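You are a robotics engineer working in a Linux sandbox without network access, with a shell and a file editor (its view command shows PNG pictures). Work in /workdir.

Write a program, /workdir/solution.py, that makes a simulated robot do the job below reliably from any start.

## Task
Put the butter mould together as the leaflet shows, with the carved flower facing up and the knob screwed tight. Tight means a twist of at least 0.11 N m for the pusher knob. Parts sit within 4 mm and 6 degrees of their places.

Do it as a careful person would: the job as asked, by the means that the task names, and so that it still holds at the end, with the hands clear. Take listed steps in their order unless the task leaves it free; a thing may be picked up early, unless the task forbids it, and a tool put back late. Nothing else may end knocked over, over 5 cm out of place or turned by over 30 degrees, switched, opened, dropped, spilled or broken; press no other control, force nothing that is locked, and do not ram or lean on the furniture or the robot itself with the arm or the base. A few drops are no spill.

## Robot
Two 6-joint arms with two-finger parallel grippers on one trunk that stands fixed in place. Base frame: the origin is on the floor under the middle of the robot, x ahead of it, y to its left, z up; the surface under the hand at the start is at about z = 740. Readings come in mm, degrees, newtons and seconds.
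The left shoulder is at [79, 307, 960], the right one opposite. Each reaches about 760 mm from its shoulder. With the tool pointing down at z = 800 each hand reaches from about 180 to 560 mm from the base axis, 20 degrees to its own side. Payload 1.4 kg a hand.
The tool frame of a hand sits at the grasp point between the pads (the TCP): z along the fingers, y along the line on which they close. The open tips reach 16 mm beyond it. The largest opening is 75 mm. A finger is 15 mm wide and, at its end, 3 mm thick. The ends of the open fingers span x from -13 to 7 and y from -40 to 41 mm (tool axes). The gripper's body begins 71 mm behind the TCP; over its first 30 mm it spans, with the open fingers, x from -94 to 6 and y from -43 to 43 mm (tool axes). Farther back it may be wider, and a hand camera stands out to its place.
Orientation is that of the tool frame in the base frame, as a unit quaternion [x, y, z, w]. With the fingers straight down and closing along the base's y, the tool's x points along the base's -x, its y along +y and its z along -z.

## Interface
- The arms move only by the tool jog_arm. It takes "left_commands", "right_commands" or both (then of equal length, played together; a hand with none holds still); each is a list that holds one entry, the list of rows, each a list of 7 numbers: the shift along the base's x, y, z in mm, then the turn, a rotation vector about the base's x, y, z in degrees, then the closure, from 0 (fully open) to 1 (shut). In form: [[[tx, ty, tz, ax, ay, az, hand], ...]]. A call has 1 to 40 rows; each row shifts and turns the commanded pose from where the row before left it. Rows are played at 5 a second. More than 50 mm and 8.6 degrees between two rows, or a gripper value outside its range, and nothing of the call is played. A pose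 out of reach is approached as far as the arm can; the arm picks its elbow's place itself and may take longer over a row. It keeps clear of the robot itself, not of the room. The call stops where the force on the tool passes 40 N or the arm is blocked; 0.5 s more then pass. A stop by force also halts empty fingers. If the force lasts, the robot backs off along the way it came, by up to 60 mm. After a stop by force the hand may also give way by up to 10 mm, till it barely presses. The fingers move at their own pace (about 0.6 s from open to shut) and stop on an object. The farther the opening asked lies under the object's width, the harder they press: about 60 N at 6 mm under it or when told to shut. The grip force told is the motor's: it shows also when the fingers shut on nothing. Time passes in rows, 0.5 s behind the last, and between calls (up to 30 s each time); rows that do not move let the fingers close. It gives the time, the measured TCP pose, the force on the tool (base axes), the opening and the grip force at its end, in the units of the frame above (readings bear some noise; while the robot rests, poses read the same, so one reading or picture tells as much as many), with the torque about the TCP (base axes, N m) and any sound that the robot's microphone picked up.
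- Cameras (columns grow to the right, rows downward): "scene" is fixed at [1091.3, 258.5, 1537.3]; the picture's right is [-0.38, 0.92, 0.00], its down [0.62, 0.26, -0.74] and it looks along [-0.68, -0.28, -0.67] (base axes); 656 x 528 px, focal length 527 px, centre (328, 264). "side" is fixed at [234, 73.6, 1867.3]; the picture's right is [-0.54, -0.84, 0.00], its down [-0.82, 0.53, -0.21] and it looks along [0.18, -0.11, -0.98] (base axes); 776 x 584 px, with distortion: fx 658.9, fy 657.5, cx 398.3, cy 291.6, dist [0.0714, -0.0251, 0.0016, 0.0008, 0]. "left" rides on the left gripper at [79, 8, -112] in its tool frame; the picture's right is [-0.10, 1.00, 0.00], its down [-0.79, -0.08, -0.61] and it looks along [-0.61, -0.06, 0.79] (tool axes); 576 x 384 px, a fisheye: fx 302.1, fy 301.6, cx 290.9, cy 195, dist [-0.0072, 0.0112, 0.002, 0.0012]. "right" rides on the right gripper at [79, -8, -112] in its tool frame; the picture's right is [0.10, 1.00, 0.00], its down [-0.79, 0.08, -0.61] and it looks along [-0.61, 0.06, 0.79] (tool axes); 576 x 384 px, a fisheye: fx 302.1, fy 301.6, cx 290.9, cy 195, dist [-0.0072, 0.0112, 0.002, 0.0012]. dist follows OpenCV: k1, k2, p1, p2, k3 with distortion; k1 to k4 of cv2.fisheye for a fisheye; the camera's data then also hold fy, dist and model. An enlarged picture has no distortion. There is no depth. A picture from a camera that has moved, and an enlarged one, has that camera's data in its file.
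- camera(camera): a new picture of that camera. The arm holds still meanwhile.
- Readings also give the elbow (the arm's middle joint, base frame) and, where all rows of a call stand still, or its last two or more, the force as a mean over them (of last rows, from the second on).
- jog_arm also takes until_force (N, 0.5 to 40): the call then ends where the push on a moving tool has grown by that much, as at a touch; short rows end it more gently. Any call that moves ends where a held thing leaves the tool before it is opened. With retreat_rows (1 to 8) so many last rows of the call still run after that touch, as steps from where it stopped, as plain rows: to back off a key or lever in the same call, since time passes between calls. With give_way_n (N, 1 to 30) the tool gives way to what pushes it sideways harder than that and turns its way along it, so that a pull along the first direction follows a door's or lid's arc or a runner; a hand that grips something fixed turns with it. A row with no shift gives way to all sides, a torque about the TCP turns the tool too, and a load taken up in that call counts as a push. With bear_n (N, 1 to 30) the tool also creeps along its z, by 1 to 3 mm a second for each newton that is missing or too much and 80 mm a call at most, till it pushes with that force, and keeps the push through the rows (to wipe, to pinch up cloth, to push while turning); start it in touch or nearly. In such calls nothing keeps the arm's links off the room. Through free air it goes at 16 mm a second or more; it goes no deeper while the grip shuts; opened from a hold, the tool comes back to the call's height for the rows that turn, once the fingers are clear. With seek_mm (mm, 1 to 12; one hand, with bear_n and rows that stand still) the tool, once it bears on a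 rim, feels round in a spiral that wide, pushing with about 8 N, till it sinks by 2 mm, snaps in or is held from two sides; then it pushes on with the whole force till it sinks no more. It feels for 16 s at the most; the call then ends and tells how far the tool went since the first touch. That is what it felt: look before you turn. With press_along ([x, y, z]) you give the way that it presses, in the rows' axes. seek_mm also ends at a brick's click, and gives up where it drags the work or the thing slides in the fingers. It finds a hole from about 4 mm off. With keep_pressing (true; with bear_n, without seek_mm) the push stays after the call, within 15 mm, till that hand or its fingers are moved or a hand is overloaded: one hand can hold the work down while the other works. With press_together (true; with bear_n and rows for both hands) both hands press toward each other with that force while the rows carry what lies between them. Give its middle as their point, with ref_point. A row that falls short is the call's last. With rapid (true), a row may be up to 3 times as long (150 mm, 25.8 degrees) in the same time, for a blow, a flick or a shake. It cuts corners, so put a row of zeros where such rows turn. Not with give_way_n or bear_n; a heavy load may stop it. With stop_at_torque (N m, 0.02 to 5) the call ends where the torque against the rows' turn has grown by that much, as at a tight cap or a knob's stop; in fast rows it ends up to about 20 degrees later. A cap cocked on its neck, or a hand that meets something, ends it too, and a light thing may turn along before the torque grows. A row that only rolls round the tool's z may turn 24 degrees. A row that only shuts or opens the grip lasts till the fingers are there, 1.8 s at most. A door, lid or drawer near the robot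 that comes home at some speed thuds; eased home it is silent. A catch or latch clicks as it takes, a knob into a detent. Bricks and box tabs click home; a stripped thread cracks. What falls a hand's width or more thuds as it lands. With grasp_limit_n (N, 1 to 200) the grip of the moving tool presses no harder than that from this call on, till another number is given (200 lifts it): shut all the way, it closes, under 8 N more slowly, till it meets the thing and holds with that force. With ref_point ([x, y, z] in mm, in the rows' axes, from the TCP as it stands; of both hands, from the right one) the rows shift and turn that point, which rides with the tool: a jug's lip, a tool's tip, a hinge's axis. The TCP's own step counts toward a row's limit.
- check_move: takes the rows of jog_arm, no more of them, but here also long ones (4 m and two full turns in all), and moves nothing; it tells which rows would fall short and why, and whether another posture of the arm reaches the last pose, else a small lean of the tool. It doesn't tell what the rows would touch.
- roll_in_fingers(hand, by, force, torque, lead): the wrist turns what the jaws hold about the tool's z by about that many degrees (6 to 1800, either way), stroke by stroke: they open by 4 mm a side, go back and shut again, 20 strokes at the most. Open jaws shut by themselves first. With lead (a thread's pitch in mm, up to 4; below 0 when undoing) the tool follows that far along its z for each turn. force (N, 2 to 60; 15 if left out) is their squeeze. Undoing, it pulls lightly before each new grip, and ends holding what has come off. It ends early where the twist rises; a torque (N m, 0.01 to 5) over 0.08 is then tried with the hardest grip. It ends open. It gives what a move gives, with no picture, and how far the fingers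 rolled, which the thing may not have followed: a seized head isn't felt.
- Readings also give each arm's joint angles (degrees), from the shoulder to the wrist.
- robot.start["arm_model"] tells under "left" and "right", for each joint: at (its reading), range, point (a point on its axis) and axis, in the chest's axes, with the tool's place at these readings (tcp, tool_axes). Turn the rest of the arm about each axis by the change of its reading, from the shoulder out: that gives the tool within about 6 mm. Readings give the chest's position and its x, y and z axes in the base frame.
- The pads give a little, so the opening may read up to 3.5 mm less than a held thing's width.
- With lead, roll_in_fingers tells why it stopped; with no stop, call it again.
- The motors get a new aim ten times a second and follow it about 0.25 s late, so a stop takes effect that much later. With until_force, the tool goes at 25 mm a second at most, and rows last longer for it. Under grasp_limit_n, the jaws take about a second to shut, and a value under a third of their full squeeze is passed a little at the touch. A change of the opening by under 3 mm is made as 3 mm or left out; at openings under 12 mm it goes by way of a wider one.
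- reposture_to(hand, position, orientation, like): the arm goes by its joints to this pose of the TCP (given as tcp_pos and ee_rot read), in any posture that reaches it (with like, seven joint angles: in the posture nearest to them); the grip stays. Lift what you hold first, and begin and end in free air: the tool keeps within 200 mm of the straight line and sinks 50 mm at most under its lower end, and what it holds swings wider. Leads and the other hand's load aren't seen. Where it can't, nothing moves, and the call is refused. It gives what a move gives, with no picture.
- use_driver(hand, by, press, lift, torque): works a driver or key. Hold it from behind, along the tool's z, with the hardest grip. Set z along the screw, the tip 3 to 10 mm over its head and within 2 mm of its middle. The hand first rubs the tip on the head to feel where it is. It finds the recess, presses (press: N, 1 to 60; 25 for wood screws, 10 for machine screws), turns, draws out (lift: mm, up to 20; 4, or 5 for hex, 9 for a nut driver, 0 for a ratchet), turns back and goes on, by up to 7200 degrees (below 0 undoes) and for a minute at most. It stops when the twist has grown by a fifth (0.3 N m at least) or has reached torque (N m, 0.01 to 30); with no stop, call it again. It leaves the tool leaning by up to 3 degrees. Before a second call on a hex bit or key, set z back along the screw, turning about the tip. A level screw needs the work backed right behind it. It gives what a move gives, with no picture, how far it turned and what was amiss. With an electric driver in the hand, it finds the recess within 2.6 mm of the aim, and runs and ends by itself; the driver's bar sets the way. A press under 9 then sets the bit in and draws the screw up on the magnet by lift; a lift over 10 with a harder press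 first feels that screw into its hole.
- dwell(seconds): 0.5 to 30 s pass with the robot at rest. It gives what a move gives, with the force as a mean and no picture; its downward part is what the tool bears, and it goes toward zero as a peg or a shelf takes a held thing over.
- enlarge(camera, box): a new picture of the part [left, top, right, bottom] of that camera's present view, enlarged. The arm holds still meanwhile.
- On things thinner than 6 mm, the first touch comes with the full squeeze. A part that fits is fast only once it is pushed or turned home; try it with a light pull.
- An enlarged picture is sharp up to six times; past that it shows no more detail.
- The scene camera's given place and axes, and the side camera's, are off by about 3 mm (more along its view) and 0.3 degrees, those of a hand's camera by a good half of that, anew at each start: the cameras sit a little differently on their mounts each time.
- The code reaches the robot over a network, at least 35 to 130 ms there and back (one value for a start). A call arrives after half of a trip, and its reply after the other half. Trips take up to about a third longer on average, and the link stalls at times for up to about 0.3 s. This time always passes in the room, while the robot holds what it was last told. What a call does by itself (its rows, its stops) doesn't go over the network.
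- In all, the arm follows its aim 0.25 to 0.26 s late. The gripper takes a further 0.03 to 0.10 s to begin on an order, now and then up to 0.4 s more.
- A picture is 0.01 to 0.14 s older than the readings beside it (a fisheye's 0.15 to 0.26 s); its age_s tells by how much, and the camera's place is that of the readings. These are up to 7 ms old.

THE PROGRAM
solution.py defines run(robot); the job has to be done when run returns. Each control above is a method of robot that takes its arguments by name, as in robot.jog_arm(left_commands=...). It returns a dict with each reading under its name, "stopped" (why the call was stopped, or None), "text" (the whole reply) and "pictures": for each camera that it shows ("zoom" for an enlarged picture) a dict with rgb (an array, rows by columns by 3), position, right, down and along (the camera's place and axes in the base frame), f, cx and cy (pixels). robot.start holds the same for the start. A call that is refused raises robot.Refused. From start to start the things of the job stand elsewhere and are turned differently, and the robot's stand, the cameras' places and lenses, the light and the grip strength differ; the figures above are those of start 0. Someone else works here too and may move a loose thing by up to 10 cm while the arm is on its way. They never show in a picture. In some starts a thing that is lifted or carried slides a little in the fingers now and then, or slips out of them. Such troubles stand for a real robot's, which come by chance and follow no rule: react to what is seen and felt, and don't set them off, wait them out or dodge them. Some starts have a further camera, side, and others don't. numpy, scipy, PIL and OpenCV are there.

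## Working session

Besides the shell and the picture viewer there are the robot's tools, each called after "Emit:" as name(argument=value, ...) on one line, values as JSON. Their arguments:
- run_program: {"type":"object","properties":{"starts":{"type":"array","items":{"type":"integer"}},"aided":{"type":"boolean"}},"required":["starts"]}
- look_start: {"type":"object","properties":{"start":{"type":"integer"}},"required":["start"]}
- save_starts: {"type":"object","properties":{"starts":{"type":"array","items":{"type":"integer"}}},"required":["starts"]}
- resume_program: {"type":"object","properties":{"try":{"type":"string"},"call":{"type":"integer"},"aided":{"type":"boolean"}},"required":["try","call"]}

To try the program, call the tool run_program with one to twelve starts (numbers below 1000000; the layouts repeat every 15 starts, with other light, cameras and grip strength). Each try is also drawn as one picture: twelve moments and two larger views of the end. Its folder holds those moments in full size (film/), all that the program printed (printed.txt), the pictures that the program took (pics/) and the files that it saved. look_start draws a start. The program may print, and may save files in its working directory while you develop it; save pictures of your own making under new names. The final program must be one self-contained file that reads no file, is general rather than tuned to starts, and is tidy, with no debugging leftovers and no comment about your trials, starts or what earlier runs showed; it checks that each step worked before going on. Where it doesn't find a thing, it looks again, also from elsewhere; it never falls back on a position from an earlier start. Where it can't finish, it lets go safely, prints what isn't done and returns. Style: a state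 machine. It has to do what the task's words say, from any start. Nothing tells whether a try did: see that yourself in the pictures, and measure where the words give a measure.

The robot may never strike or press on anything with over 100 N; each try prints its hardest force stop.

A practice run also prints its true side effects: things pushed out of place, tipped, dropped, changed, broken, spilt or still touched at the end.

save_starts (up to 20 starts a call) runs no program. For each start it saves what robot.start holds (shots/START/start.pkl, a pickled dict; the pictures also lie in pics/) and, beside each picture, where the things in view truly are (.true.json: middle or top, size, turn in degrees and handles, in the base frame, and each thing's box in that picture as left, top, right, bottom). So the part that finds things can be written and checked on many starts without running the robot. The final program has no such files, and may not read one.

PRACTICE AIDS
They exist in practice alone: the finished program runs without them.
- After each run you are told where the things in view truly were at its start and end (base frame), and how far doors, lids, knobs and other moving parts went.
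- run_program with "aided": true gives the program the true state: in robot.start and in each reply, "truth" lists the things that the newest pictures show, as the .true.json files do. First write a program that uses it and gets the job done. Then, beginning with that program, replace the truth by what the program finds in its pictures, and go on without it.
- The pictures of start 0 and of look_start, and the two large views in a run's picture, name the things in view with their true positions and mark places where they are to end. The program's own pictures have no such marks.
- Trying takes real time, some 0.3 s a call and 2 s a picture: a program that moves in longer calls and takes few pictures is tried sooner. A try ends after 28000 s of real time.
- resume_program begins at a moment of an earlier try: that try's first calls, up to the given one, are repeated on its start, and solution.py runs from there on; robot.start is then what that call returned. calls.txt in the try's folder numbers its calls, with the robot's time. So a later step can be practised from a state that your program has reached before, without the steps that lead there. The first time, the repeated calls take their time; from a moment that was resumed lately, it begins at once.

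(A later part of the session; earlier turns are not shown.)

```bash
cd /workdir && cat src/g_world.py src/h_find.py
```

```text
# ---------------------------------------------------------------- what is where

class Thing(Node):
    """A part or a mat. Its parent is a tool while it is held, and the base board once it is fitted."""

    def __init__(self, kind):
        super().__init__(np.eye(4), shape=kind.shape)
        self.kind = kind
        self.found = self.ever_found = False

    @property
    def top(self):
        return self.box()[:, 2].max()

    def box(self, margin=0.0):
        """Corners of the box round it, in the base frame."""
        x, y, z = self.kind.size
        x, y = x / 2 + margin, y / 2 + margin
        return apply(self.pose, [(a, b, c) for a in (-x, x) for b in (-y, y) for c in (-margin, z + margin)])


def fixture(pose, *solids):
    node = Node(pose, shape=Shape())
    node.shape.solids = list(solids)
    return node


def gap(points, nodes, limit=40.0):
    """The distance from the points to the nearest of the nodes' solids, up to a limit."""
    low, high = points.min(0), points.max(0)
    for node in nodes:
        pose, own = node.pose, None
        for solid in node.shape.solids:
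            middle = apply(pose, solid.middle)
            if np.linalg.norm(middle - np.clip(middle, low, high)) < solid.radius + limit:
                own = apply(inv(pose), points) if own is None else own
                near = own[((own - solid.middle) ** 2).sum(1) < (solid.radius + limit) ** 2]
                limit = min(limit, solid.distance(near).min(initial=limit))
    return limit


class World:
    """The robot's picture of itself and of the things on the table."""

    RESTING = vec(6, 6, 0.2, 0.1, 0.1, 5)                 # doubts about a thing that lies flat,
    LEANING = vec(6, 6, 4, 4, 4, 5)                       # one that may lean on an edge,
    GRIPPED = vec(2, 0.3, 2, 0.8, 2.5, 0.8)               # and one in the fingers (tool axes)
    SLIPPED = vec(6, 0.5, 6, 1, 5, 1)
    NUDGED = vec(10, 10, 0.3, 0.3, 0.3, 5)
    RAISED = vec(2, 2, 8, 3, 3, 2)

    def __init__(self, robot):
        self.robot, self.belief = robot, Belief()
        self.arms = [Arm(robot, name, self.belief) for name in ('right', 'left')]
        for arm in self.arms:
            arm.camera = Camera(robot, arm.name, self.belief, arm)
        self.fixed_cameras = [Camera(robot, name, self.belief) for name in ('scene', 'side')
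                              if name in robot.start['pictures']]
        self.stock = [self.belief.add(Thing(kind), [0] * 6) for kind in (BASE, MATS, MATS, *LEAFLET)]
        self.base = self.stock[0]
        self.fixtures = [fixture(np.eye(4), block((-100, 158), (-450, 450), (TABLE, TABLE + 135)))]

    @property
    def things(self):
        return [thing for thing in self.stock if (self.base if thing.parent is self.base else thing).found]

    @property
    def missing(self):
        return [thing for thing in self.stock if not thing.found]

    def of_kind(self, kind):
        return [thing for thing in self.things if thing.kind is kind]

    def lacking(self, kind):
        return next((thing for thing in self.missing if thing.kind is kind), None)

    def family(self, root):
        return [root] + [thing for thing in self.stock if thing.parent is root]

    def attach(self, thing, parent, doubt, pose=None):
        """Give a thing a new parent (None: the table), and start afresh with its pose."""
        pose = thing.pose if pose is None else pose
        thing.parent, thing.value, thing.found = parent, inv(parent.pose) @ pose if parent else pose, True
        self.belief.derive(thing, doubt)

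    def install(self, part, pose):
        """Count a part as fitted at this pose in the base board's frame."""
        self.attach(part, self.base, vec(part.kind.play, part.kind.play, 0.5, 0.4, 0.4, 0.5), self.base.pose @ pose)

    def lose(self, thing):
        self.attach(thing, None, [0] * 6)
        thing.found, thing.ever_found = False, True

    def bedded(self, kind, pose):
        """How a thing with this face down comes to rest here, on the table or a mat: its pose and the doubts."""
        if kind is MATS:
            return flat(*pose[:2, 3], TABLE, yaw_of(pose)), np.zeros(6)
        points = apply(pose, kind.points)
        middle, floor = (points.min(0) + points.max(0)) / 2, points[:, 2].min()
        foot = points[points[:, 2] < floor + 0.5]
        probes = np.vstack([middle, foot])
        mats = self.of_kind(MATS)
        depths = np.max([(MAT[:2] / 2 - np.abs(apply(inv(mat.pose), probes)[:, :2])).min(1) for mat in mats]
                        + [np.full(len(probes), -99.0)], axis=0)
        if depths[0] > 12:
            return raised(pose, TABLE + MAT[2] - floor), self.RESTING
        if depths.max() < -8:
            return raised(pose, TABLE - floor), self.RESTING if len(mats) == 2 else self.LEANING
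        rows = np.c_[foot[:, :2] - middle[:2], np.ones(len(foot))]
        a, b, c = linprog([0, 0, 1], -rows, -MAT[2] * (depths[1:] > 0), bounds=[(-0.3, 0.3)] * 2 + [(0, None)]).x
        tipped = frame((*middle[:2], TABLE + c), rot(np.degrees([b, -a, 0])))
        return tipped @ frame((-middle[0], -middle[1], -floor)) @ pose, self.LEANING

    def lay(self, thing, pose, camera=None):
        """Let a thing rest at about this pose. If a camera showed it there, it shares that camera's error."""
        if thing.kind in BOARDS and tilt_of(pose) > 135:
            pose = pose @ frame(thing.kind.size * UP) @ DOWN
        pose, doubt = self.bedded(thing.kind, pose)
        self.attach(thing, None, doubt, pose)
        if camera:
            ray = pose[:3, 3] - camera.pose[:3, 3]
            ways = np.c_[np.eye(2), -ray[:2] / ray[2]]
            terms = [(node, np.eye(6, 2) @ node.leverage(pose[:3, 3], ways)) for node in camera.lineage()]
            self.belief.derive(thing, doubt, terms)

    def mat_row(self):
        """A frame between the two mats, x pointing away from the robot, and how far they reach to either side."""
        right, left = sorted((mat.pose[:3, 3] for mat in self.of_kind(MATS)), key=lambda p: p[1])
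        way = left - right
        return flat(*(left + right) / 2, np.degrees(np.arctan2(-way[0], way[1]))), (np.linalg.norm(way) + MAT[0]) / 2

    def covers(self):
        robot = [node for arm in self.arms for node in (arm.tool, arm.links, *arm.fingers.values())]
        return self.things + self.fixtures + robot

    def swivel(self, part, degrees):
        """The doubt about a held part that may have turned by so much between the pads."""
        return degrees * np.r_[np.radians(np.cross((0, 1, 0), part.value[:3, 3] - PAD)), 0, 1, 0][:, None]

    def strays(self, thing):
        """Where else a thing may have got to unnoticed: (pose in its parent's frame, doubt, handicap)."""
        if thing.parent is None:
            return [(thing.value, self.NUDGED, 0.05)] + [(thing.value @ spin(0, 0, 180), self.NUDGED, 0.08)] * (thing.kind is SIDE)
        if thing.parent is self.base:
            return [(thing.value, self.RAISED, 0.05)]
        turned = [frame(PAD) @ spin(0, angle, 0) @ frame(-PAD) @ thing.value for angle in (-10, -4.5, 4.5, 10)]
        return [(thing.value, self.GRIPPED, 0.04), (thing.value, self.SLIPPED, 0.1),
                *((pose, self.swivel(thing, 2.5), 0.04) for pose in turned)]

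    def standard(self, thing):
        """The least support at which a fit is trusted. The growing mould has many faint edges, and no look-alikes."""
        return 0.45 if len(self.family(thing)) > 1 else 0.57

    def lock(self, views, root, strays=(), leniency=0.0):
        """Fit a thing, with all that is fitted on it, to views. A fit that falls short of the standard is dropped.

        Returns its support (None if the thing is hidden), and how many views agree, less one if it has strayed.
        """
        belief, nodes = self.belief, self.family(root)
        for view in views:
            view.covers = self.covers()
        views = [view for view in views if sum(trace.weights.sum() for trace in traces_of(view, nodes)) >= 14]
        if not views:
            return None, 0
        before, results = belief.save(), []
        for pose, doubt, handicap in [(root.value, np.zeros(6), 0.0), *strays]:
            belief.restore(before)
            belief.loosen(root, doubt)
            root.value = pose
            prior = belief.save()
            for hints in product(*(seek(belief, traces_of(view, nodes))[:4 - len(views)] or [[]] for view in views)):
                penalty = 0.0015 * fit(belief, views, nodes, sum(hints, [])) ** 2
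                scores = np.array([support(traces_of(view, nodes)) for view in views]) - penalty
                results.append((scores.mean() - handicap, scores, handicap > 0, belief.save()))
                belief.restore(prior)
        _, scores, strayed, after = max(results, key=lambda result: result[0])
        score, least = scores.mean() if strayed else scores.max(), self.standard(root)
        belief.restore(after if score >= least - leniency else before)
        return score, (scores >= least - 0.05).sum() - strayed

    def exposure(self, camera, thing):
        """How many edge points of a thing, with all that is fitted on it, are in a camera's sight."""
        eye, points = camera.node.pose[:3, 3], []
        for node in self.family(thing):
            points.append(apply(node.pose, node.shape.contour(apply(inv(node.pose), eye))[3]))
        return (~hidden(eye, np.vstack(points), self.covers())).sum()

    def look(self, arm, things, points=None, views=1):
        """Look at things with an arm's camera (if any), then with the fixed ones, till so many views agree on each.

        Returns the things that didn't show where they should.
        """
        points = np.vstack([thing.box(8) for thing in things]) if points is None else points
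        exposures = {camera: [self.exposure(camera, thing) for thing in things] for camera in self.fixed_cameras}
        cameras = [camera for camera in self.fixed_cameras if max(exposures[camera]) >= 14]
        cameras = ([arm.camera] if arm else []) + sorted(cameras, key=lambda camera: -min(exposures[camera]))
        for camera in cameras:
            self.belief.loosen(camera.node, camera.WOBBLE)
        before, taken, unseen = self.belief.save(), [], things
        for camera in cameras:
            taken += filter(None, [camera.view(points)])
            if len(taken) >= views or camera is cameras[-1]:
                self.belief.restore(before)
                scores, agreeing = zip(*(self.lock(taken, thing, self.strays(thing)) for thing in things))
                unseen = [thing for thing, score in zip(things, scores) if (score or 0) < self.standard(thing)]
                if not unseen and min(agreeing) >= views:
                    break
        return unseen


class Finder:
    """Searches pictures for the things that are missing."""

    LEAD = 0.22                             # least score in a sweep that is worth a try

    def __init__(self, world):
        self.world = world
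        self.figures = {kind: Figure([(kind, np.eye(4))]) for kind in {thing.kind for thing in world.stock}}

    def guises(self, thing):
        """What to search for: a figure, how it lies, and through what angle to turn it about the upright."""
        kind = thing.kind
        if thing is self.world.base:
            fitted = [(part.kind, part.value) for part in self.world.family(thing)[1:]]
            return [(Figure([(BASE, np.eye(4)), *fitted]), spin(0, 0, yaw_of(thing.value) - 90), 180)]
        toppled = [(self.figures[kind], kind.lying(spin(90, 0, 0)), 360)] * (kind in BOARDS and thing.ever_found)
        return [(self.figures[kind], np.eye(4), kind.period)] + toppled

    def sweep(self, view, low, high):
        missing = sorted(self.world.missing, key=lambda thing: thing.ever_found)
        return Sweep(view, low, high, {thing.kind: self.guises(thing) for thing in missing})

    def candidates(self, kind, sweep, leads):
        """A sweep's leads that are worth a try: (score, how it lies, its place as the camera has it)."""
        for score, pose in leads:
            if score > self.LEAD:
                for flip in (0, 180) if kind is SIDE else (0,):
                    yield score, pose @ spin(0, 0, flip), apply(inv(sweep.camera_pose), pose[:3, 3])

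    def lay(self, thing, pose, sighted, view):
        """Lay a thing where the camera's ray to it meets its bed."""
        eye = view.camera.pose[:3, 3]
        ray = apply(view.camera.pose, sighted) - eye
        height = pose[2, 3]
        for _ in range(2):
            placed = frame(eye + ray * (height - eye[2]) / ray[2], pose[:3, :3])
            height = self.world.bedded(thing.kind, placed)[0][2, 3]
        self.world.lay(thing, placed, view.camera)

    def plausible(self, thing):
        """Whether it lies near the mats, and inside nothing else."""
        world = self.world
        if len(world.of_kind(MATS)) == 2:
            row, reach = world.mat_row()
            x, y, _ = apply(inv(row), thing.pose[:3, 3])
            if x > MAT[0] / 2 + 60 or abs(y) > reach + 60:
                return False
        others = [other for other in world.things if other not in world.family(thing) and other.kind is not MATS]
        return gap(apply(thing.pose, thing.shape.skin[:, :3] - 4 * thing.shape.skin[:, 3:]), others, 1.0) >= 0

    @staticmethod
    def tint(view, thing):
        """How well the colours in the picture suit the thing."""
        points = apply(thing.pose, thing.shape.skin[:, :3] + 0.5 * thing.shape.skin[:, 3:])
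        uv = view.project(points)[0]
        shown = view.inside(uv)
        shown[shown] = ~view.hidden(points[shown], thing)
        return sample(view.colours, uv[shown])[:, thing.kind.colour].mean() if shown.any() else 0.0

    def merit(self, thing, views):
        """Fit a thing to the views. Returns how well they bear it out."""
        world, scores = self.world, []
        for view in views:
            score = world.lock([view], thing, leniency=0.07)[0] if self.plausible(thing) else None
            if score is not None:
                shown = max(trace.share for trace in traces_of(view, world.family(thing)))
                scores.append(score * (0.6 + 0.4 * self.tint(view, thing)) * min(1.0, 0.5 + shown))
            if max(scores, default=0) < world.standard(thing) - 0.17:
                return 0.0
        return (max(scores) + np.mean(scores)) / 2 if self.plausible(thing) else 0.0

    def attempt(self, thing, lead, views, least):
        """The merit of a thing at a lead; it counts as found there if that is enough."""
        before = self.world.belief.save()
        self.lay(thing, *lead, views[0])
        merit = self.merit(thing, views)
        if merit < least:
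            self.world.belief.restore(before)
            thing.found = False
        return merit

    def find_mats(self, sweeps):
        world = self.world
        for mat in [thing for thing in world.missing if thing.kind is MATS]:
            leads = [(score, pose, sighted, sweep.view) for sweep in sweeps
                     for score, pose, sighted in self.candidates(MATS, sweep, *sweep.leads[MATS]) if score > 0.38 and
                     all(np.linalg.norm(offset(pose, other.pose)[:2]) > MAT[0] for other in world.of_kind(MATS))]
            if leads:
                self.lay(mat, *max(leads, key=lambda lead: lead[0])[1:])

    def search(self, sweeps):
        """Find what can be found in these sweeps: the mats first, as the rest may lie on them."""
        world, tried = self.world, []
        self.find_mats(sweeps)
        queues = [(kind, sweep, self.candidates(kind, sweep, leads)) for sweep in sweeps
                  for kind in sweep.leads if kind is not MATS for leads in sweep.leads[kind]]
        for _ in range(4):
            for kind, sweep, queue in queues:
                for _, *lead in islice(queue, 4) if world.lacking(kind) else ():
                    views = [sweep.view] + [other.view for other in sweeps if other.view.camera is not sweep.view.camera
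                                            and other.covers(lead[0][:2, 3])][:1]
                    tried.append((self.attempt(world.lacking(kind), lead, views, np.inf), kind, lead, views))
            while tried:
                merit, kind, lead, views = tried.pop(np.argmax([entry[0] for entry in tried]))
                thing = world.lacking(kind)
                if thing and merit > world.standard(thing) - 0.1:
                    self.attempt(thing, lead, views, world.standard(thing))
```

```bash
cd /workdir && cat src/i_plan.py
```

```text
# ---------------------------------------------------------------- planning grips and ways

class Grip:
    """A way to hold a part: the tool's pose in the part's frame, and the width between the fingers.

    askew: a turn by which the fingers stand off square as they come down; the part follows as they shut.
    lie: the turn from upright in which the part is put down.
    """

    def __init__(self, pose, width, cost, askew=(0, 0, 0), letting=7.0, lie=(0, 0, 0)):
        self.pose, self.width, self.cost, self.askew, self.lie = pose, width, cost, any(askew), lie
        pad = frame(apply(pose, PAD))
        self.taking = pad @ spin(*askew) @ inv(pad) @ pose
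        angle = np.radians(np.linalg.norm(askew))
        self.wide = min(width / np.cos(angle) + 32 * np.tan(angle) + 18, WIDEST)
        self.loose = min(width + letting, WIDEST)


def pinch(yaw, tilt, shift, tip_height):
    """Tool pose over a part, tilted about the line of closing, with the lowest finger corner at a height."""
    T = spin(0, 0, yaw) @ DOWN @ spin(0, tilt, 0)
    lowest = apply(T, [(FINGER_FRONT, 0, 16), (-8, 0, 16)])[:, 2].min()
    pad = apply(T, PAD)
    return frame((shift - pad[0], -pad[1], tip_height - lowest)) @ T


def grips_of(kind):
    tilts = (0, -10, 10, -20, 20, -28, 28, -35, 35, -42, 42) + (-47, 47) * (kind in (TIE, KNOB))
    if kind in (PUSHER, KNOB):
        width, tip, letting = (22, 32, 7) if kind is PUSHER else (42, 11, 18)
        return [Grip(pinch(yaw, tilt, 0, tip), width, abs(tilt) / 12, letting=letting)
                for yaw in range(0, 360, 15) for tilt in tilts]
    tips, shifts = {PLATE: ((4,), (0, 10, 18, 26, 34)), SIDE: ((30,), (0, 12, 24, 36)),
                    END: ((36, 42), (0, 5, 10, 15)), TIE: ((3,), (0, 8, 16, 28))}[kind]
    grips = [Grip(pinch(yaw, tilt, shift, tip), kind.size[1], abs(tilt) / 20 + abs(shift) / 25 + (tip - tips[0]) / 15)
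             for yaw in (0, 180) for tilt in tilts for tip in tips for shift in sorted({*shifts, *(-s for s in shifts)})]
    turns = {TIE: [(0, 0, yaw) for yaw in (-30, -15, 15, 30)], SIDE: [(lean, 0, 0) for lean in (-24, -12, 12, 24)]}
    return grips + [Grip(pinch(yaw, tilt, 0, tips[0]), kind.size[1], abs(tilt) / 20 + 1 + np.linalg.norm(turn) / 12, turn)
                    for yaw in (0, 180) for tilt in tilts for turn in turns.get(kind, ())]


GRIPS = {kind: grips_of(kind) for kind in set(LEAFLET)}


def upward(pose):
    """The axis of a thing that points up."""
    return tuple(pose[2, :3].round())


@cache
def righting_grips(kind, up):
    """Grips for a board that lies with this axis up; none if it is upright.

    Best are those that stand it upright by a quarter turn about the line of closing, next those that stand it
    on end. The rest only bring it to where there is room for that.
    """
    grips = []
    for closing, turn in product(np.vstack([np.eye(3), -np.eye(3)]), (90, 0)):
        if up[2] or closing @ up or kind.size @ np.abs(closing) > WIDEST - 8:
            continue
        rest = kind.lying(frame(R=[np.cross(closing, up), closing, up]))
        lie = kind.lying(spin(0, -turn, 0) @ rest)
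        length, width, height = np.abs(rest[:3, :3]) @ kind.size
        tilts = (28, 35, 42, 48, 55, 62) if turn else (0, 15, 30, 42)
        tips = (max(3, 0.5 * height - 12), max(6, 0.7 * height - 12))
        for yaw, tilt, shift, tip in product((0, 180), tilts, (0, 8, 16) + (32,) * int(length > 100), tips):
            hold = inv(rest) @ pinch(yaw, -tilt if yaw else tilt, shift, tip)
            if min(apply(pose @ hold, PALM_POINTS)[:, 2].min() for pose in (rest, raised(lie, -5))) > 10:
                cost = 20 * (1 - abs(lie[2, 2]) + (not turn)) + shift / 25 + (tip > tips[0])
                grips.append(Grip(hold, width, cost, letting=18, lie=tuple(turn_of(lie[:3, :3]))))
    return grips


def drawn_off(T, pose, rise):
    """Where open fingers at T get clear of a part at this pose: so much higher, or farther back if it is on end."""
    return T @ frame((0, 0, -80)) if abs(pose[2, 0]) > 0.7 else raised(T, rise)


class Move:
    """A part's trip in one grip: to its seat, or to a free spot from where another grip can take it."""

    def __init__(self, part, arm, grip, goal, seated):
        self.part, self.arm, self.grip, self.goal, self.seated = part, arm, grip, goal, seated
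        self.start = part.pose

    def outdated(self):
        """Whether the part lies elsewhere than this move was planned for."""
        change = offset(self.part.pose, self.start)
        return np.linalg.norm(change[:3]) > 20 or np.linalg.norm(change[3:]) > 8 and bool(self.part.kind.period)


class Planner:
    ROOM = 3.0                              # degrees to keep from the joints' limits
    HOVER = 45.0                            # a grip is taken and left by a straight way of this length
    PULL = 60.0                             # the length of a raking stroke
    RESTAGING = 2.5                         # the cost of putting a part down and taking it anew

    def __init__(self, world):
        self.world = world
        self.failures = Counter()           # how often each arm and grip has come to grief

    def obstacles(self, *leaving):
        return [node for node in self.world.things + self.world.fixtures if node not in leaving]

    def reach_cost(self, arm, pose, hold, rise=HOVER):
        """The cost of working at a thing with the tool at hold in its frame; infinite out of reach."""
        room = min(arm.room(pose @ hold), arm.room(drawn_off(pose @ hold, pose, rise)))
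        return np.inf if room < self.ROOM else 3 * max(0.0, 1 - room / 18) ** 2

    def crowd_cost(self, part, pose, T, opening):
        """The cost of the hand's nearness to things, at T and on its way up, with the part at this pose."""
        points = apply(T, hand_points(opening))
        if points[:, 2].min() < TABLE + 2 or gap(points, [Node(pose, shape=part.shape)], 3) < 2:
            return np.inf
        others = self.obstacles(part)
        mats = self.world.of_kind(MATS)
        if gap(points, mats, 3) < 1.5:
            return np.inf
        others = [node for node in others if node not in mats]
        least = min(gap(points + (0, 0, rise), others, 12) for rise in (0, 15, 35))
        return np.inf if least < 1.5 else (12 - least) ** 2 / 50

    def cheapest(self, options, crowding):
        """The best of (cost, option) pairs after crowding(option), which is slow to work out, is added."""
        best = (np.inf, None)
        for cost, option in sorted(options, key=lambda pair: pair[0]):
            if cost >= best[0]:
                break
            best = min(best, (cost + crowding(option), option), key=lambda pair: pair[0])
        return best

    def pick_cost(self, part, arm, grip):
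        return self.reach_cost(arm, part.pose, grip.taking) + self.failures[arm, grip]

    def pick_crowding(self, part, grip):
        turned = apply(part.pose @ grip.taking @ inv(grip.pose), part.kind.points)
        if grip.askew and gap(turned, self.obstacles(part, *self.world.of_kind(MATS)), 5) < 4:
            return np.inf
        return self.crowd_cost(part, part.pose, part.pose @ grip.taking, grip.wide)

    def plan(self, part, seats):
        """The next move that brings a part nearer to one of the seats, and the cost."""
        kind = part.kind
        if tilt_of(part.pose) > 45:
            return self.righting(part)
        pick_cost, at_pick = cache(partial(self.pick_cost, part)), cache(partial(self.pick_crowding, part))

        @cache
        def at_seat(move):
            seat = self.world.base.pose @ move.goal
            return self.crowd_cost(part, seat, seat @ move.grip.pose, move.grip.loose)

        ends = self.endings(part, seats)
        direct = self.cheapest([(cost + pick_cost(move.arm, move.grip), move) for cost, move in ends],
                               lambda move: at_pick(move.grip) + at_seat(move))
        last_cost, last = self.cheapest([(cost, move) for cost, move in ends if not move.grip.askew], at_seat)
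        if last is None or direct[0] < last_cost + self.RESTAGING:
            return direct
        sequels = [(last.arm, turn @ last.grip.pose, last.grip.wide) for turn in kind.twins(np.eye(4))]
        cost, move = self.staging(part, GRIPS[kind], lambda lie: sequels)
        return min(direct, (cost + last_cost + self.RESTAGING, move), key=lambda pair: pair[0])

    def righting(self, board):
        """The next move that brings a toppled board nearer to standing upright, and the cost."""
        def sequels(lie):
            grips = sorted(righting_grips(board.kind, upward(spin(*lie))), key=lambda grip: grip.cost)[:16]
            return [(arm, grip.pose, grip.wide) for arm in self.world.arms for grip in grips]

        return self.staging(board, righting_grips(board.kind, upward(board.pose)), cache(sequels))

    def staging(self, part, grips, sequels):
        """A move in one of the grips to a free spot, and the cost.

        sequels(lie): the ways (arm, hold, opening) of which one has to take the part on, if it is put down so.
        """
        at_pick = cache(partial(self.pick_crowding, part))

        def again(spot, lie, crowded):
            ways = [(self.reach_cost(arm, spot, hold), (spot @ hold, opening)) for arm, hold, opening in sequels(lie)]
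            return self.cheapest(ways, lambda way: crowded and self.crowd_cost(part, spot, *way))[0] if ways else 0.0

        @cache
        def spots(lie):
            return [(cost + again(spot, lie, False), spot) for cost, spot in self.spots(part, lie)]

        def crowding(move):
            at_spot = self.crowd_cost(part, move.goal, move.goal @ move.grip.pose, move.grip.wide)
            return at_pick(move.grip) + at_spot + again(move.goal, move.grip.lie, True)

        picks = {(arm, grip): self.pick_cost(part, arm, grip) for arm in self.world.arms for grip in grips}
        holds = sorted((hold for hold in picks if picks[hold] < np.inf), key=lambda hold: picks[hold] + hold[1].cost)
        options = []
        for arm, grip in islice((hold for hold in holds if at_pick(hold[1]) < np.inf), 16):
            for cost, spot in spots(grip.lie):
                cost += 0.5 * grip.cost + picks[arm, grip] + self.reach_cost(arm, spot, grip.pose)
                options.append((cost, Move(part, arm, grip, spot, False)))
        return self.cheapest(options, crowding)

    def endings(self, part, seats):
        """All the ways to hold a part in one of the seats, as (cost, move) pairs."""
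        kind, found, known = part.kind, [], {}
        goals = [goal for seat in seats for goal in kind.twins(seat)]
        for arm, grip, goal in product(self.world.arms, GRIPS[kind], goals):
            key = (arm, *(goal @ grip.pose).round(2).flat)
            if key not in known:
                known[key] = self.seat_cost(arm, kind, goal, grip.pose)
            found.append((grip.cost + known[key], Move(part, arm, grip, goal, True)))
        return found

    def seat_cost(self, arm, kind, goal, hold):
        """The cost of holding a part in its seat. The knob needs room to be turned there."""
        seat = self.world.base.pose @ goal
        cost = self.reach_cost(arm, seat, hold, kind.entry + 15)
        if kind is KNOB and cost < np.inf:
            stroke = 10 * len(self.arc(arm, raised(seat, kind.entry), hold, -10))
            return cost / 3 + 500 / stroke if stroke >= 50 and tilt_of(hold @ DOWN) < 36 else np.inf
        return cost

    def arc(self, arm, pose, hold, step):
        """The tool's poses as it turns a thing about the upright, step by step, as far as the arm can go."""
        poses = (pose @ spin(0, 0, yaw) @ hold for yaw in np.arange(1, 240 // abs(step)) * step)
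        return list(takewhile(lambda T: arm.room(T) >= self.ROOM + 2, poses))

    def raking(self, part):
        """A move that hooks a fingertip behind one end of a low part and swings it nearer, and the cost."""
        length, width, height = part.kind.size
        others, itself, options = self.obstacles(part), [Node(np.eye(4), shape=part.shape)], []
        for arm, end in product(self.world.arms, (-1, 1)):
            foot = apply(inv(part.pose), arm.linkage.foot)
            pivot = frame((-0.3 * end * length, 0, 0))
            swung = [part.pose @ pivot @ spin(0, 0, angle * end * np.sign(foot[1])) @ inv(pivot) for angle in (20, 40)]
            blocked = min(gap(apply(raised(pose, 3), part.kind.points), others, 2) for pose in swung) < 1
            spot = vec(0.36 * end * length, -np.sign(foot[1]) * width / 2, height - 7)
            outward = flat(*spot, np.degrees(np.arctan2(*(spot - foot)[1::-1])))
            for tilt, roll in product((20, 30, 38, 44, 48, 52), (0, -45, 45, -90, 90)):
                T = DOWN @ spin(0, -tilt, 0) @ spin(0, 0, roll)
                points = apply(T, hand_points(18))
                shifts = (outward @ frame((behind, 0, 0) - points[points[:, 2].argmin()]) for behind in range(6, 37, 3))
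                for shift in islice((shift for shift in shifts if gap(apply(shift, points), itself, 4) > 3), 1):
                    grip = Grip(shift @ T, 0, tilt / 30 + abs(roll) / 90 + 6 * blocked - end * foot[0] / 100)
                    cost = grip.cost + self.reach_cost(arm, part.pose, grip.pose)
                    options.append((cost, Move(part, arm, grip, swung[-1], False)))

        def crowding(move):
            poses = [self.drawn(move.arm, part.pose @ move.grip.pose, pull) for pull in (0, self.PULL / 2, self.PULL)]
            return max(self.crowd_cost(part, T @ inv(move.grip.pose), T, move.grip.wide) for T in poses)

        return self.cheapest(options, crowding)

    def refuge(self, move):
        """A move that puts a held part down on a free spot; None if there is none."""
        part, arm, grip = move.part, move.arm, move.grip
        options = [(cost + self.reach_cost(arm, spot, grip.pose), spot) for cost, spot in self.spots(part, grip.lie)]
        spot = self.cheapest(options, lambda spot: self.crowd_cost(part, spot, spot @ grip.pose, grip.wide))[1]
        return None if spot is None else Move(part, arm, grip, spot, False)

    def spots(self, part, lie):
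        """Free places for a part that lies so, on the bare table near the robot, as (cost, pose) pairs."""
        others, lying, found = self.obstacles(part), part.kind.lying(spin(*lie)), []
        for x, y, yaw in product(range(240, 401, 40), range(-240, 241, 40), range(0, 360, 30)):
            pose = flat(x, y, TABLE, yaw) @ lying
            free = gap(apply(pose, part.kind.points[::3]), others, 50)
            if free > 20:
                found.append(((50 - free) / 40 + np.hypot(x - 310, y) / 250, pose))
        return sorted(found, key=lambda pair: pair[0])[:120]

    def outlook(self, arm, point):
        """A tool pose high over the table from which the hand's camera sees a point past the fingers."""
        bearing = np.degrees(np.arctan2(*(point - arm.linkage.foot)[1::-1]))
        options = []
        for tilt in (0, 10, 20, 30):
            for distance in (360, 320):
                T = spin(0, 0, bearing) @ DOWN @ spin(0, -tilt, 0)
                T = frame(point - apply(T, arm.camera.node.value[:3, 3] + distance * unit(vec(-0.22, 0, 1)))) @ T
                if T[2, 3] > TABLE + 165:
                    options.append((tilt / 20 + (360 - distance) / 80 + self.reach_cost(arm, np.eye(4), T, 0), T))
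        return min(options, key=lambda pair: pair[0])

    def berth(self, arm):
        """Where the idle arm waits: out to its side, and out of the fixed cameras' sight lines if it can be."""
        side = np.sign(arm.linkage.foot[1])
        table = np.array([(x, y, TABLE + 30) for x in range(300, 601, 50) for y in (-500, -400, *range(-300, 101, 50), 250)], float)
        options = []
        for bearing in (72, 55, 38, 90):
            T = flat(*arm.linkage.foot[:2], 1000, side * bearing) @ frame((250, 0, 0)) @ DOWN
            rods = arm.rods(arm.linkage.inverse(T)[0]) + [Rod(apply(T, (0, 0, -30)), apply(T, (-44, 0, -150)), 70.0)]
            hidden = [np.any([rod.blocks(camera.node.pose[:3, 3], table) for rod in rods], axis=0).mean()
                      for camera in self.world.fixed_cameras]
            options.append((np.mean(hidden) + 0.03 * len(options), T))
        return min(options, key=lambda pair: pair[0])[1]

    @staticmethod
    def drawn(arm, T, pull):
        """T drawn in toward the arm's shoulder."""
        return frame(pull * unit(np.r_[arm.linkage.foot[:2] - T[:2, 3], 0])) @ T

    def aloft(self, arm, T, height):
        """T raised to a height, and drawn in or out as far as the reach needs it."""
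        if height <= T[2, 3]:
            return T
        poses = (self.drawn(arm, raised(T, height - T[2, 3]), pull) for pull in (*range(0, 200, 10), -10, -20, -40, -60))
        return next((pose for pose in poses if arm.room(pose) >= self.ROOM - 1), None)

    def route(self, arm, goal):
        """Poses, one a row, that lead the hand and its load up, across and down to a goal; None if there are none."""
        start, error = arm.tool.value, offset(arm.tool.value, arm.read)
        points = hand_points(arm.width if arm.load else arm.opening)
        if arm.load:
            points = np.vstack([points, apply(arm.load.value, arm.load.kind.points)])
        other = next(a for a in self.world.arms if a is not arm)
        things = self.obstacles(arm.load)

        def clearance(T):
            placed = apply(T, points)
            return min(gap(placed, things, 25), placed[:, 2].min() - TABLE, gap(placed[::5], [other.tool, other.links], 60) - 25)

        def swing(A, B):
            qa, qb = (arm.linkage.inverse(nudged(T, -error))[0] for T in (A, B))
            count = 2 + int(np.abs(qb - qa).max() / 2.0)
            return [nudged(arm.linkage.forward(q)[0], error) for q in np.linspace(qa, qb, count)]

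        def line(A, B):
            way = offset(B, A)
            return [nudged(A, way * share) for share in np.linspace(0, 1, 2 + int(np.linalg.norm(way[:3]) / 10))]

        if arm.room(goal) < 0:
            return None
        ends = clearance(start), clearance(goal)
        lowest = cruise = min(start[2, 3], goal[2, 3])
        if np.linalg.norm(offset(start, goal)[:2]) > 40:
            cruise = max(lowest, TABLE + POST_TOP + 14 + max(-(points @ T[2, :3]).min() for T in (start, goal)))
        for height in np.r_[np.arange(cruise, TABLE + 330, 20), np.arange(cruise - 20, lowest, -20)]:
            up, down = self.aloft(arm, start, height), self.aloft(arm, goal, height)
            if up is None or down is None:
                continue
            path = line(start, up) + swing(up, down) + line(down, goal)
            gone = np.r_[0, np.cumsum([np.linalg.norm(offset(a, b) * (1, 1, 0.1, 2, 2, 2)) for a, b in zip(path, path[1:])])]
            needs = np.minimum(18, np.minimum(min(ends[0], 4) - 2 + gone / 6, min(ends[1], 4) - 2 + (gone[-1] - gone) / 6))
            if all(clearance(path[k]) >= needs[k] for k in np.argsort(np.abs(gone - gone[-1] / 2))):
                return self.paced(path, 30.0 if arm.load else 42.0)
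        return None

    @staticmethod
    def paced(path, pace):
        """Poses along a path, one a row, with a soft start and stop."""
        steps = [offset(b, a) for a, b in zip(path, path[1:])]
        rows = np.r_[0, np.cumsum([max(np.linalg.norm(s[:3]) / pace, np.linalg.norm(s[3:]) / 7.5, 1e-6) for s in steps])]
        count = int(np.ceil(rows[-1])) + 2
        speeds = np.minimum(1, np.minimum(np.arange(count) + 0.7, count - np.arange(count) - 0.6) / 2)
        poses = []
        for mark in np.cumsum(speeds) / speeds.sum() * rows[-1]:
            k = min(np.searchsorted(rows, mark), len(steps)) - 1
            poses.append(nudged(path[k], steps[k] * (mark - rows[k]) / (rows[k + 1] - rows[k])))
        return poses
```

```bash
cd /workdir && head -c 29000 src/j_job.py
```

```text
# ---------------------------------------------------------------- the job

class Mishap(Exception):
    """A move didn't go as planned."""


class Job:
    """The state machine. Each state is a method that returns the next one."""

    TILES = [(vec(180, y - 215), vec(750, y + 215)) for y in (280, -110, -500)]
    OUTLOOKS = [vec(400, -130), vec(500, -420), vec(520, 200), vec(600, -130), vec(300, 100)]
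    PATIENCE = 12                           # visits to one state for one part
    TWIST = 0.25                            # N m to which the knob is screwed
    TURNS = 14                              # about twice as many as the stud's thread has

    def __init__(self, robot):
        self.world = World(robot)
        self.finder, self.planner = Finder(self.world), Planner(self.world)
        self.berths = {arm: self.planner.berth(arm) for arm in self.world.arms}
        self.move = None
        self.active = self.world.arms[0]    # the arm that moved last
        self.visits = Counter()
        self.turned, self.tight = 0.0, False

    def run(self, state):
        while state:
            visit = state.__name__, len(self.fitted)
            self.visits[visit] += 1
            if self.visits[visit] > self.PATIENCE and state != self.screw:
                state = self.give_up
            try:
                state = state()
            except (Mishap, self.world.robot.Refused):
                state = None if state == self.give_up else self.recover

    # ---- what the states share

    @property
    def fitted(self):
        return self.world.family(self.world.base)[1:]

    def free_seats(self, kind):
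        taken = [part.value[:3, 3] for part in self.fitted if part.kind is kind]
        return [seat for seat in kind.seats if all(np.linalg.norm(seat[:2, 3] - p[:2]) > 20 for p in taken)]

    def dropped(self, arm):
        return arm.load and arm.width < self.move.grip.width - 6

    def glide(self, arm, poses, **options):
        self.active = arm
        if poses is None or arm.glide(poses, **options) or self.dropped(arm):
            raise Mishap

    def travel(self, arm, goal):
        self.glide(arm, None if goal is None else self.planner.route(arm, goal))

    def slide(self, arm, goal, pace, **options):
        self.glide(arm, None if goal is None else straight(arm.tool.value, goal, pace), **options)

    def park(self, *arms):
        for arm in arms:
            if np.linalg.norm(offset(arm.tool.value, self.berths[arm])[:3]) > 40:
                self.travel(arm, self.berths[arm])

    def scan(self, cameras, tiles):
        """Search these stretches of the table for what is missing."""
        sweeps = []
        for low, high in tiles:
            corners = block(*zip(low, high), (TABLE, TABLE + 80)).corners
            sweeps += [self.finder.sweep(view, low, high) for view in (camera.view(corners) for camera in cameras) if view]
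        self.finder.search(sweeps)

    def scan_by_hand(self, place):
        """Search round a place from straight above, with the hand that reaches it best."""
        point = np.r_[place, TABLE]
        (cost, pose), arm = min(((self.planner.outlook(arm, point), arm) for arm in self.world.arms),
                                key=lambda option: option[0][0])
        if cost < np.inf:
            self.park(*(other for other in self.world.arms if other is not arm))
            self.travel(arm, pose)
            self.scan([arm.camera], [(place - 190, place + 190)])

    def over(self, height):
        """The tool pose that holds the part so high over its goal."""
        move = self.move
        goal = self.world.base.pose @ move.goal if move.seated else move.goal
        return raised(goal, height) @ inv(move.part.value)

    def misfit(self):
        """The most by which the part is over its seat and off sideways, and by how much it leans."""
        part, goal = self.move.part, self.move.goal
        pose = inv(goal) @ inv(self.world.base.pose) @ part.pose
        ends = np.array([(x, 0, 0) for x in (-0.43, 0.43)]) * part.kind.size * bool(part.kind.period)
        errors = apply(pose, ends) - ends
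        return errors[:, 2].max(), np.linalg.norm(errors[:, :2], axis=1).max(), tilt_of(pose)

    def watch(self, touching, views=1):
        """Look at the mould and the held part together. Returns those of the two that didn't show."""
        world, move = self.world, self.move
        part = move.part
        world.belief.loosen(part, vec(0.2, 0.05, 0.2, 0.1, 0.1, 0.1) * (1 + touching))
        world.belief.loosen(part, world.swivel(part, 0.3 + 1.2 * touching))
        world.belief.loosen(world.base, vec(0.2, 0.2, 0.02, 0.02, 0.02, 0.1) * (1 + 5 * touching))
        points = np.vstack([part.box(8), apply(world.base.pose @ move.goal, part.kind.corners * (1.3, 1.3, 1))])
        unseen = world.look(move.arm, [world.base, part], points, views)
        if part.kind is KNOB:
            move.goal = frame((*world.of_kind(PUSHER)[0].value[:2, 3], move.goal[2, 3]), move.goal[:3, :3])
        return unseen

    def feel_in(self, depth):
        """Lower the part into the mouth of its guides, circling a little; wider, the more often it has missed."""
        entry = self.move.part.kind.entry
        radius = min(0.5 * self.visits['align', len(self.fitted)], 2.0)
        shares = np.linspace(0, 1, 25)[1:]
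        circle = radius * np.minimum(1, 6 * np.minimum(shares, 1 - shares))[:, None] * np.tile(compass(8), (3, 1))
        self.glide(self.move.arm, [frame(aside) @ self.over(entry + 3 - (3 + depth) * share)
                                   for aside, share in zip(circle, shares)])

    def stroke(self, step):
        """The tool's poses for turning the knob about its axis, from where the hand is as far as it can go."""
        arm, hold = self.move.arm, self.move.grip.pose
        return self.planner.arc(arm, self.upright(self.move.part), hold, step)

    def upright(self, knob):
        """The knob's pose, plumb and turned the way that the hand stands to it."""
        return flat(*knob.pose[:3, 3], yaw_of(self.move.arm.tool.value @ inv(self.move.grip.pose)))

    def twist(self, poses, press, torque):
        """Turn the knob, pressing the mould on the table. Returns whether the twist grew by so much."""
        arm = self.move.arm
        stopped = arm.glide(poses, bear_n=press, press_along=[0, 0, -1], stop_at_torque=torque)
        if stopped and 'torque' not in stopped:
            raise Mishap
        return bool(stopped)

    def watch_knob(self, views=1):
        """Look at the knob on its stud. Returns how high it is over its seat."""
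        world, knob = self.world, self.move.part
        world.belief.loosen(world.of_kind(PUSHER)[0], (0.7, 0.7, 0, 0, 0, 0.5))
        world.belief.loosen(knob, (0.7, 0.7, 0.7, 0, 0, 0))
        world.belief.loosen(world.base, (0.5, 0.5, 0, 0, 0, 0.3))
        if world.look(self.move.arm, [world.base], knob.box(45), views):
            raise Mishap
        return knob.value[2, 3] - KNOB.seats[0][2, 3]

    # ---- the states

    def survey(self):
        """Find everything, and note what the hands have to keep away from."""
        world = self.world
        self.park(*world.arms)
        self.scan(world.fixed_cameras, self.TILES)
        for place in self.OUTLOOKS[:3]:
            if world.missing:
                self.scan_by_hand(place)
        if len(world.of_kind(MATS)) == 2:
            row, reach = world.mat_row()
            world.fixtures.append(fixture(row @ frame((MAT[0] / 2 + 10, 0, 0)) @ spin(0, 20, 0), block((0, 200), (-reach, reach), (0, 300))))
        world.fixtures += [fixture(board.pose, *(block((-28, 28), (7 * side, 13 * side), (0, 12)) for side in (-1, 1)))
                           for board in world.of_kind(END)]
        return self.choose

    def search(self):
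        """Find again what has gone missing: first near its old place, then all over the table."""
        world = self.world
        holder = next((arm for arm in world.arms if arm.load), None)
        kind = LEAFLET[min(len(self.fitted), len(LEAFLET) - 1)]

        def wanted():
            return [thing for thing in world.missing if thing.kind is BASE or thing.kind is kind and not holder]

        places = [thing.pose[:2, 3] for thing in wanted() if thing.ever_found]
        self.scan([self.active.camera] + world.fixed_cameras, [(place - 130, place + 130) for place in places])
        if wanted():
            self.park(*world.arms)
            self.scan(world.fixed_cameras, self.TILES)
        for place in places + self.OUTLOOKS:
            if wanted():
                self.scan_by_hand(place)
        if world.base.found and holder:
            return self.carry
        found = world.base.found and (len(self.fitted) == len(LEAFLET) or any(t.parent is None for t in world.of_kind(kind)))
        return self.choose if found else self.give_up

    def choose(self):
        """Plan the next move for the part that the leaflet wants next."""
        world = self.world
        if not world.base.found:
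            return self.search
        if len(self.fitted) == len(LEAFLET):
            return self.finish if self.tight else self.reach_knob
        kind = LEAFLET[len(self.fitted)]
        loose = [part for part in world.of_kind(kind) if part.parent is None]
        if len(loose) < len(self.free_seats(kind)) and not self.visits['search', len(self.fitted)] or not loose:
            return self.search
        _, self.move = min((self.planner.plan(part, self.free_seats(kind)) for part in loose), key=lambda plan: plan[0])
        if not self.move and kind in (PLATE, TIE):
            _, self.move = min(map(self.planner.raking, loose), key=lambda plan: plan[0])
        return self.approach if self.move else self.give_up

    def approach(self):
        """Go high over the part and make sure of it."""
        world, move = self.world, self.move
        arm, part = move.arm, move.part
        self.park(*(other for other in world.arms if other is not arm))
        arm.opening = move.grip.wide
        self.travel(arm, self.planner.aloft(arm, drawn_off(part.pose @ move.grip.taking, part.pose, 0), TABLE + 140))
        if world.look(arm, [part]):
            world.lose(part)
            return self.search
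        return self.choose if move.outdated() else self.descend

    def descend(self):
        """Come down on the part, looking on the way."""
        world, move = self.world, self.move
        arm, part, grip = move.arm, move.part, move.grip
        taking = part.pose @ grip.taking
        self.travel(arm, drawn_off(taking, part.pose, part.top + 26 - taking[2, 3]))
        for _ in range(4):
            if world.look(arm, [part]):
                world.lose(part)
            if not part.found or move.outdated():
                raise Mishap
            error = offset(arm.tool.value, part.pose @ grip.taking)
            if np.linalg.norm(error[:3]) < 3 and abs(error[2]) < 2 and np.linalg.norm(error[3:]) < 2:
                break
            self.slide(arm, part.pose @ grip.taking, 10)
        if np.linalg.norm(offset(arm.tool.value, part.pose @ grip.taking)[:3]) > 7:
            raise Mishap
        return self.grasp if grip.width else self.rake

    def rake(self):
        """Draw one end of the part toward the robot, and look for it anew."""
        arm, part = self.move.arm, self.move.part
        self.world.lay(part, self.move.goal)
        self.world.lose(part)
        self.slide(arm, self.planner.drawn(arm, arm.tool.value, self.planner.PULL), 5)
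        self.slide(arm, raised(self.planner.drawn(arm, arm.tool.value, -5), 30), 10)
        self.travel(arm, self.planner.aloft(arm, arm.tool.value, TABLE + 140))
        return self.search

    def grasp(self):
        """Shut the fingers, and feel that the part is between them."""
        world, move = self.world, self.move
        arm, part, grip = move.arm, move.part, move.grip
        error = offset(inv(arm.tool.pose) @ part.pose, inv(grip.taking)) * (1, 0, 1, 0, 1, 0)
        arm.set_fingers(0)
        if abs(arm.width - grip.width) > 4.5:
            raise Mishap
        world.attach(part, arm.tool, world.GRIPPED, arm.tool.pose @ nudged(inv(grip.pose), error))
        arm.load = part
        return self.lift

    def lift(self):
        """Raise the part clear of whatever it is in or on, and see how it sits in the fingers."""
        arm, part = self.move.arm, self.move.part
        points, others = apply(part.pose, part.kind.points), self.planner.obstacles(part)
        rise = next((rise for rise in range(25, 100, 10) if gap(points + rise * UP, others, 5) > 3), 25)
        self.slide(arm, raised(arm.tool.value, rise), 10)
        self.world.look(arm, [part])
        return self.carry

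    def carry(self):
        """Bring the part high over its goal, and make sure that the mould is still where it was."""
        world, move = self.world, self.move
        arm = move.arm
        if move.seated and self.planner.seat_cost(arm, move.part.kind, move.goal, inv(move.part.value)) == np.inf:
            self.move = self.planner.refuge(move)
            return self.carry if self.move else self.give_up
        above = self.over(0)
        bottom = apply(above @ move.part.value, move.part.kind.corners)[:, 2].min()
        self.travel(arm, self.planner.aloft(arm, above, above[2, 3] + TABLE + (POST_TOP + 26 if move.seated else 70) - bottom))
        if world.base in world.look(arm, [world.base, move.part], views=1 + move.seated):
            world.lose(world.base)
            return self.search
        return self.align if move.seated else self.put_down

    def put_down(self):
        """Stand the part on a free spot of the table, to take it anew from there."""
        move = self.move
        if gap(apply(move.goal, move.part.kind.points), self.planner.obstacles(move.part)) < 10:
            self.move = self.planner.refuge(move)
            return self.carry if self.move else self.give_up
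        self.travel(move.arm, self.over(15))
        self.world.look(move.arm, [move.part], views=2)
        self.slide(move.arm, self.over(-2), 5)
        return self.release

    def align(self):
        """Hold the part just over its guides, and correct until the pictures show it true to them."""
        move = self.move
        kind = move.part.kind
        height = kind.entry + 4
        if self.misfit()[0] > height + 8:
            self.travel(move.arm, self.over(height))
        else:
            self.glide(move.arm, straight(move.arm.tool.value, self.over(height + 6), 8) +
                       [self.over(height + rise) for rise in (6, 3, 0)], strained=True)
        for attempt in range(6):
            if self.world.base in self.watch(False, views=1 + (attempt % 3 == 0)):
                return self.carry
            now, aside, lean = self.misfit()
            if max(aside / kind.slack, lean, abs(now - height) / 3.5) < 1 + 0.1 * attempt:
                break
            self.glide(move.arm, [self.over(height + rise) for rise in (6, 6, 3, 0)])
        return self.thread if kind is KNOB else self.insert

    def insert(self):
        """Lower the part along its guides in steps, and see after each that it has followed."""
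        move = self.move
        entry = move.part.kind.entry
        self.feel_in(6)
        self.watch(True)
        if self.misfit()[0] > entry - 2:
            return self.align
        for height in [entry - 38] * (entry > 48) + [-1.5]:
            for push in (0, 4, 8):
                self.slide(move.arm, self.over(height - push), 5, strained=push > 0)
                self.watch(True, views=1 + (push > 0))
                if self.misfit()[0] < (height + 12 if height > 0 else 2.2 + push / 2):
                    break
            else:
                return self.align
        return self.release

    def thread(self):
        """Set the knob on the stud, and turn it till the thread has it."""
        move = self.move
        self.feel_in(3)
        self.twist(self.planner.arc(move.arm, self.upright(move.part), inv(move.part.value), -7.5)[:24], 4, 0.15)
        self.watch(True, views=2)
        height, aside, lean = self.misfit()
        if height < KNOB.entry + 1 and aside < 3.5 and lean < 5:
            return self.release
        self.glide(move.arm, self.planner.arc(move.arm, self.upright(move.part), inv(move.part.value), 7.5))
        return self.lift

    def release(self):
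        """Let go and rise."""
        world, move = self.world, self.move
        arm, part = move.arm, move.part
        arm.set_fingers(move.grip.loose)
        if not move.seated:
            world.lay(part, nudged(move.goal, offset(part.pose, move.goal) * (1, 1, 0, 0, 0, 1)))
        elif arm.load:
            world.install(part, raised(move.goal, self.misfit()[0] if part.kind is KNOB else 0))
            world.belief.loosen(world.base, (1, 1, 0, 0, 0, 0.5))
        arm.load = None
        self.slide(arm, drawn_off(arm.tool.value, part.pose, self.planner.HOVER), 10)
        return self.inspect if move.seated else self.choose

    def inspect(self):
        """See that the part has stayed in its seat. One that stands too high is to be fitted anew."""
        world, part = self.world, self.move.part
        for views in (1, 3):
            unseen = world.look(self.move.arm, [world.base, part], part.box(30), views)
            down = part.kind is KNOB or self.misfit()[0] < 3
            if down and not unseen:
                break
        if world.base in unseen:
            world.lose(world.base)
        elif not down:
            world.attach(part, None, world.LEANING)
        return self.choose

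    def reach_knob(self):
        """Bring the open fingers round the knob, in the grip that allows the longest strokes."""
        world = self.world
        knob = world.of_kind(KNOB)[0]
        cost, move = min(self.planner.endings(knob, KNOB.seats), key=lambda ending: ending[0])
        if cost == np.inf:
            return self.give_up
        self.move, arm = move, move.arm
        self.park(*(other for other in world.arms if other is not arm))
        arm.opening = move.grip.loose
        hold = spin(0, 0, yaw_of(world.base.pose @ move.goal) - 20) @ move.grip.pose
        self.travel(arm, self.planner.aloft(arm, frame(knob.pose[:3, 3]) @ hold, knob.pose[2, 3] + 75))
        if world.look(arm, [world.base], views=2):
            world.lose(world.base)
            return self.search
        self.travel(arm, frame(knob.pose[:3, 3]) @ hold)
        return self.screw

    def screw(self):
        """One stroke: open, turn back, take the knob again and turn it on; slowly, once it is nearly home."""
        arm, knob, grip = self.move.arm, self.move.part, self.move.grip
        arm.set_fingers(grip.loose)
        self.glide(arm, self.stroke(8))
        height = self.watch_knob()
        if np.linalg.norm(offset(arm.tool.value, self.upright(knob) @ grip.pose)[:3] * (1, 1, 0.4)) > 1.5:
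            self.glide(arm, [self.upright(knob) @ grip.pose] * 2)
        arm.set_fingers(0, squeeze=20)
        if arm.width < grip.width / 3:
            self.world.lose(knob)
        if abs(arm.width - grip.width) > 4.5:
            raise Mishap
        step = 6 if height > 1.8 else 3
        poses = self.stroke(-step)
        if self.twist(poses, 5, 0.1):
            return self.tighten
        self.turned += max(step * len(poses), 30) / 360
        return self.screw if self.turned < self.TURNS else self.give_up

    def tighten(self):
        """Give the knob the full twist, and see that it is down on the pusher."""
        self.move.arm.set_fingers(0, squeeze=40)
        poses = self.stroke(-1.3)[:38]
        self.tight = len(poses) > 10 and self.twist(poses, 10, self.TWIST) and self.watch_knob(views=2) < 3
        return self.release if self.tight else self.screw

    def recover(self):
        """After a mishap: rise from whatever the hand is at, and start the step afresh."""
        world, arm = self.world, self.active
        if self.move:
            self.planner.failures[self.move.arm, self.move.grip] += 1
        if self.dropped(arm):
            world.lose(arm.load)
            arm.load = None
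        if arm.load:
            return self.lift if arm.tool.value[2, 3] < TABLE + 150 else self.carry
        if self.move and arm.opening < self.move.grip.loose:
            arm.set_fingers(self.move.grip.loose)
        if arm.tool.value[2, 3] < TABLE + 150:
            with suppress(Mishap):
                self.slide(arm, self.planner.aloft(arm, arm.tool.value, arm.tool.value[2, 3] + 40), 10)
        return self.choose if self.move else self.survey

    def finish(self):
        """Take the hands away, and have a last look."""
        world = self.world
        self.park(*world.arms)
        print('The mould is not where it was put together.' if world.look(None, [world.base]) else 'Done.')

    def give_up(self):
        """Tell what is left to do, stand what is in the hand on the table, and take the hands away."""
        steps = ['fit the ' + kind.name for kind in LEAFLET[len(self.fitted):]]
        print('Not done:', ', '.join(steps + ['screw the knob tight'] * (not self.tight) or ['take the hands away']))
        arm = self.active
        if arm.load:
            with suppress(Mishap):
                self.lift()
                self.move = self.planner.refuge(self.move) or self.move
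                self.travel(arm, None if self.move.seated else self.over(15))
            drop = apply(arm.load.pose, arm.load.kind.corners)[:, 2].min() - TABLE
            arm.glide(straight(arm.tool.value, raised(arm.tool.value, -drop - 1), 5), until_force=15)
            self.world.lose(arm.load)
            arm.load = None
        arm.set_fingers(max(arm.opening, arm.width + 8))
        self.slide(arm, self.planner.aloft(arm, arm.tool.value, TABLE + 180), 10)
        self.park(*self.world.arms)


def run(robot):
    job = Job(robot)
    job.run(job.survey)
```

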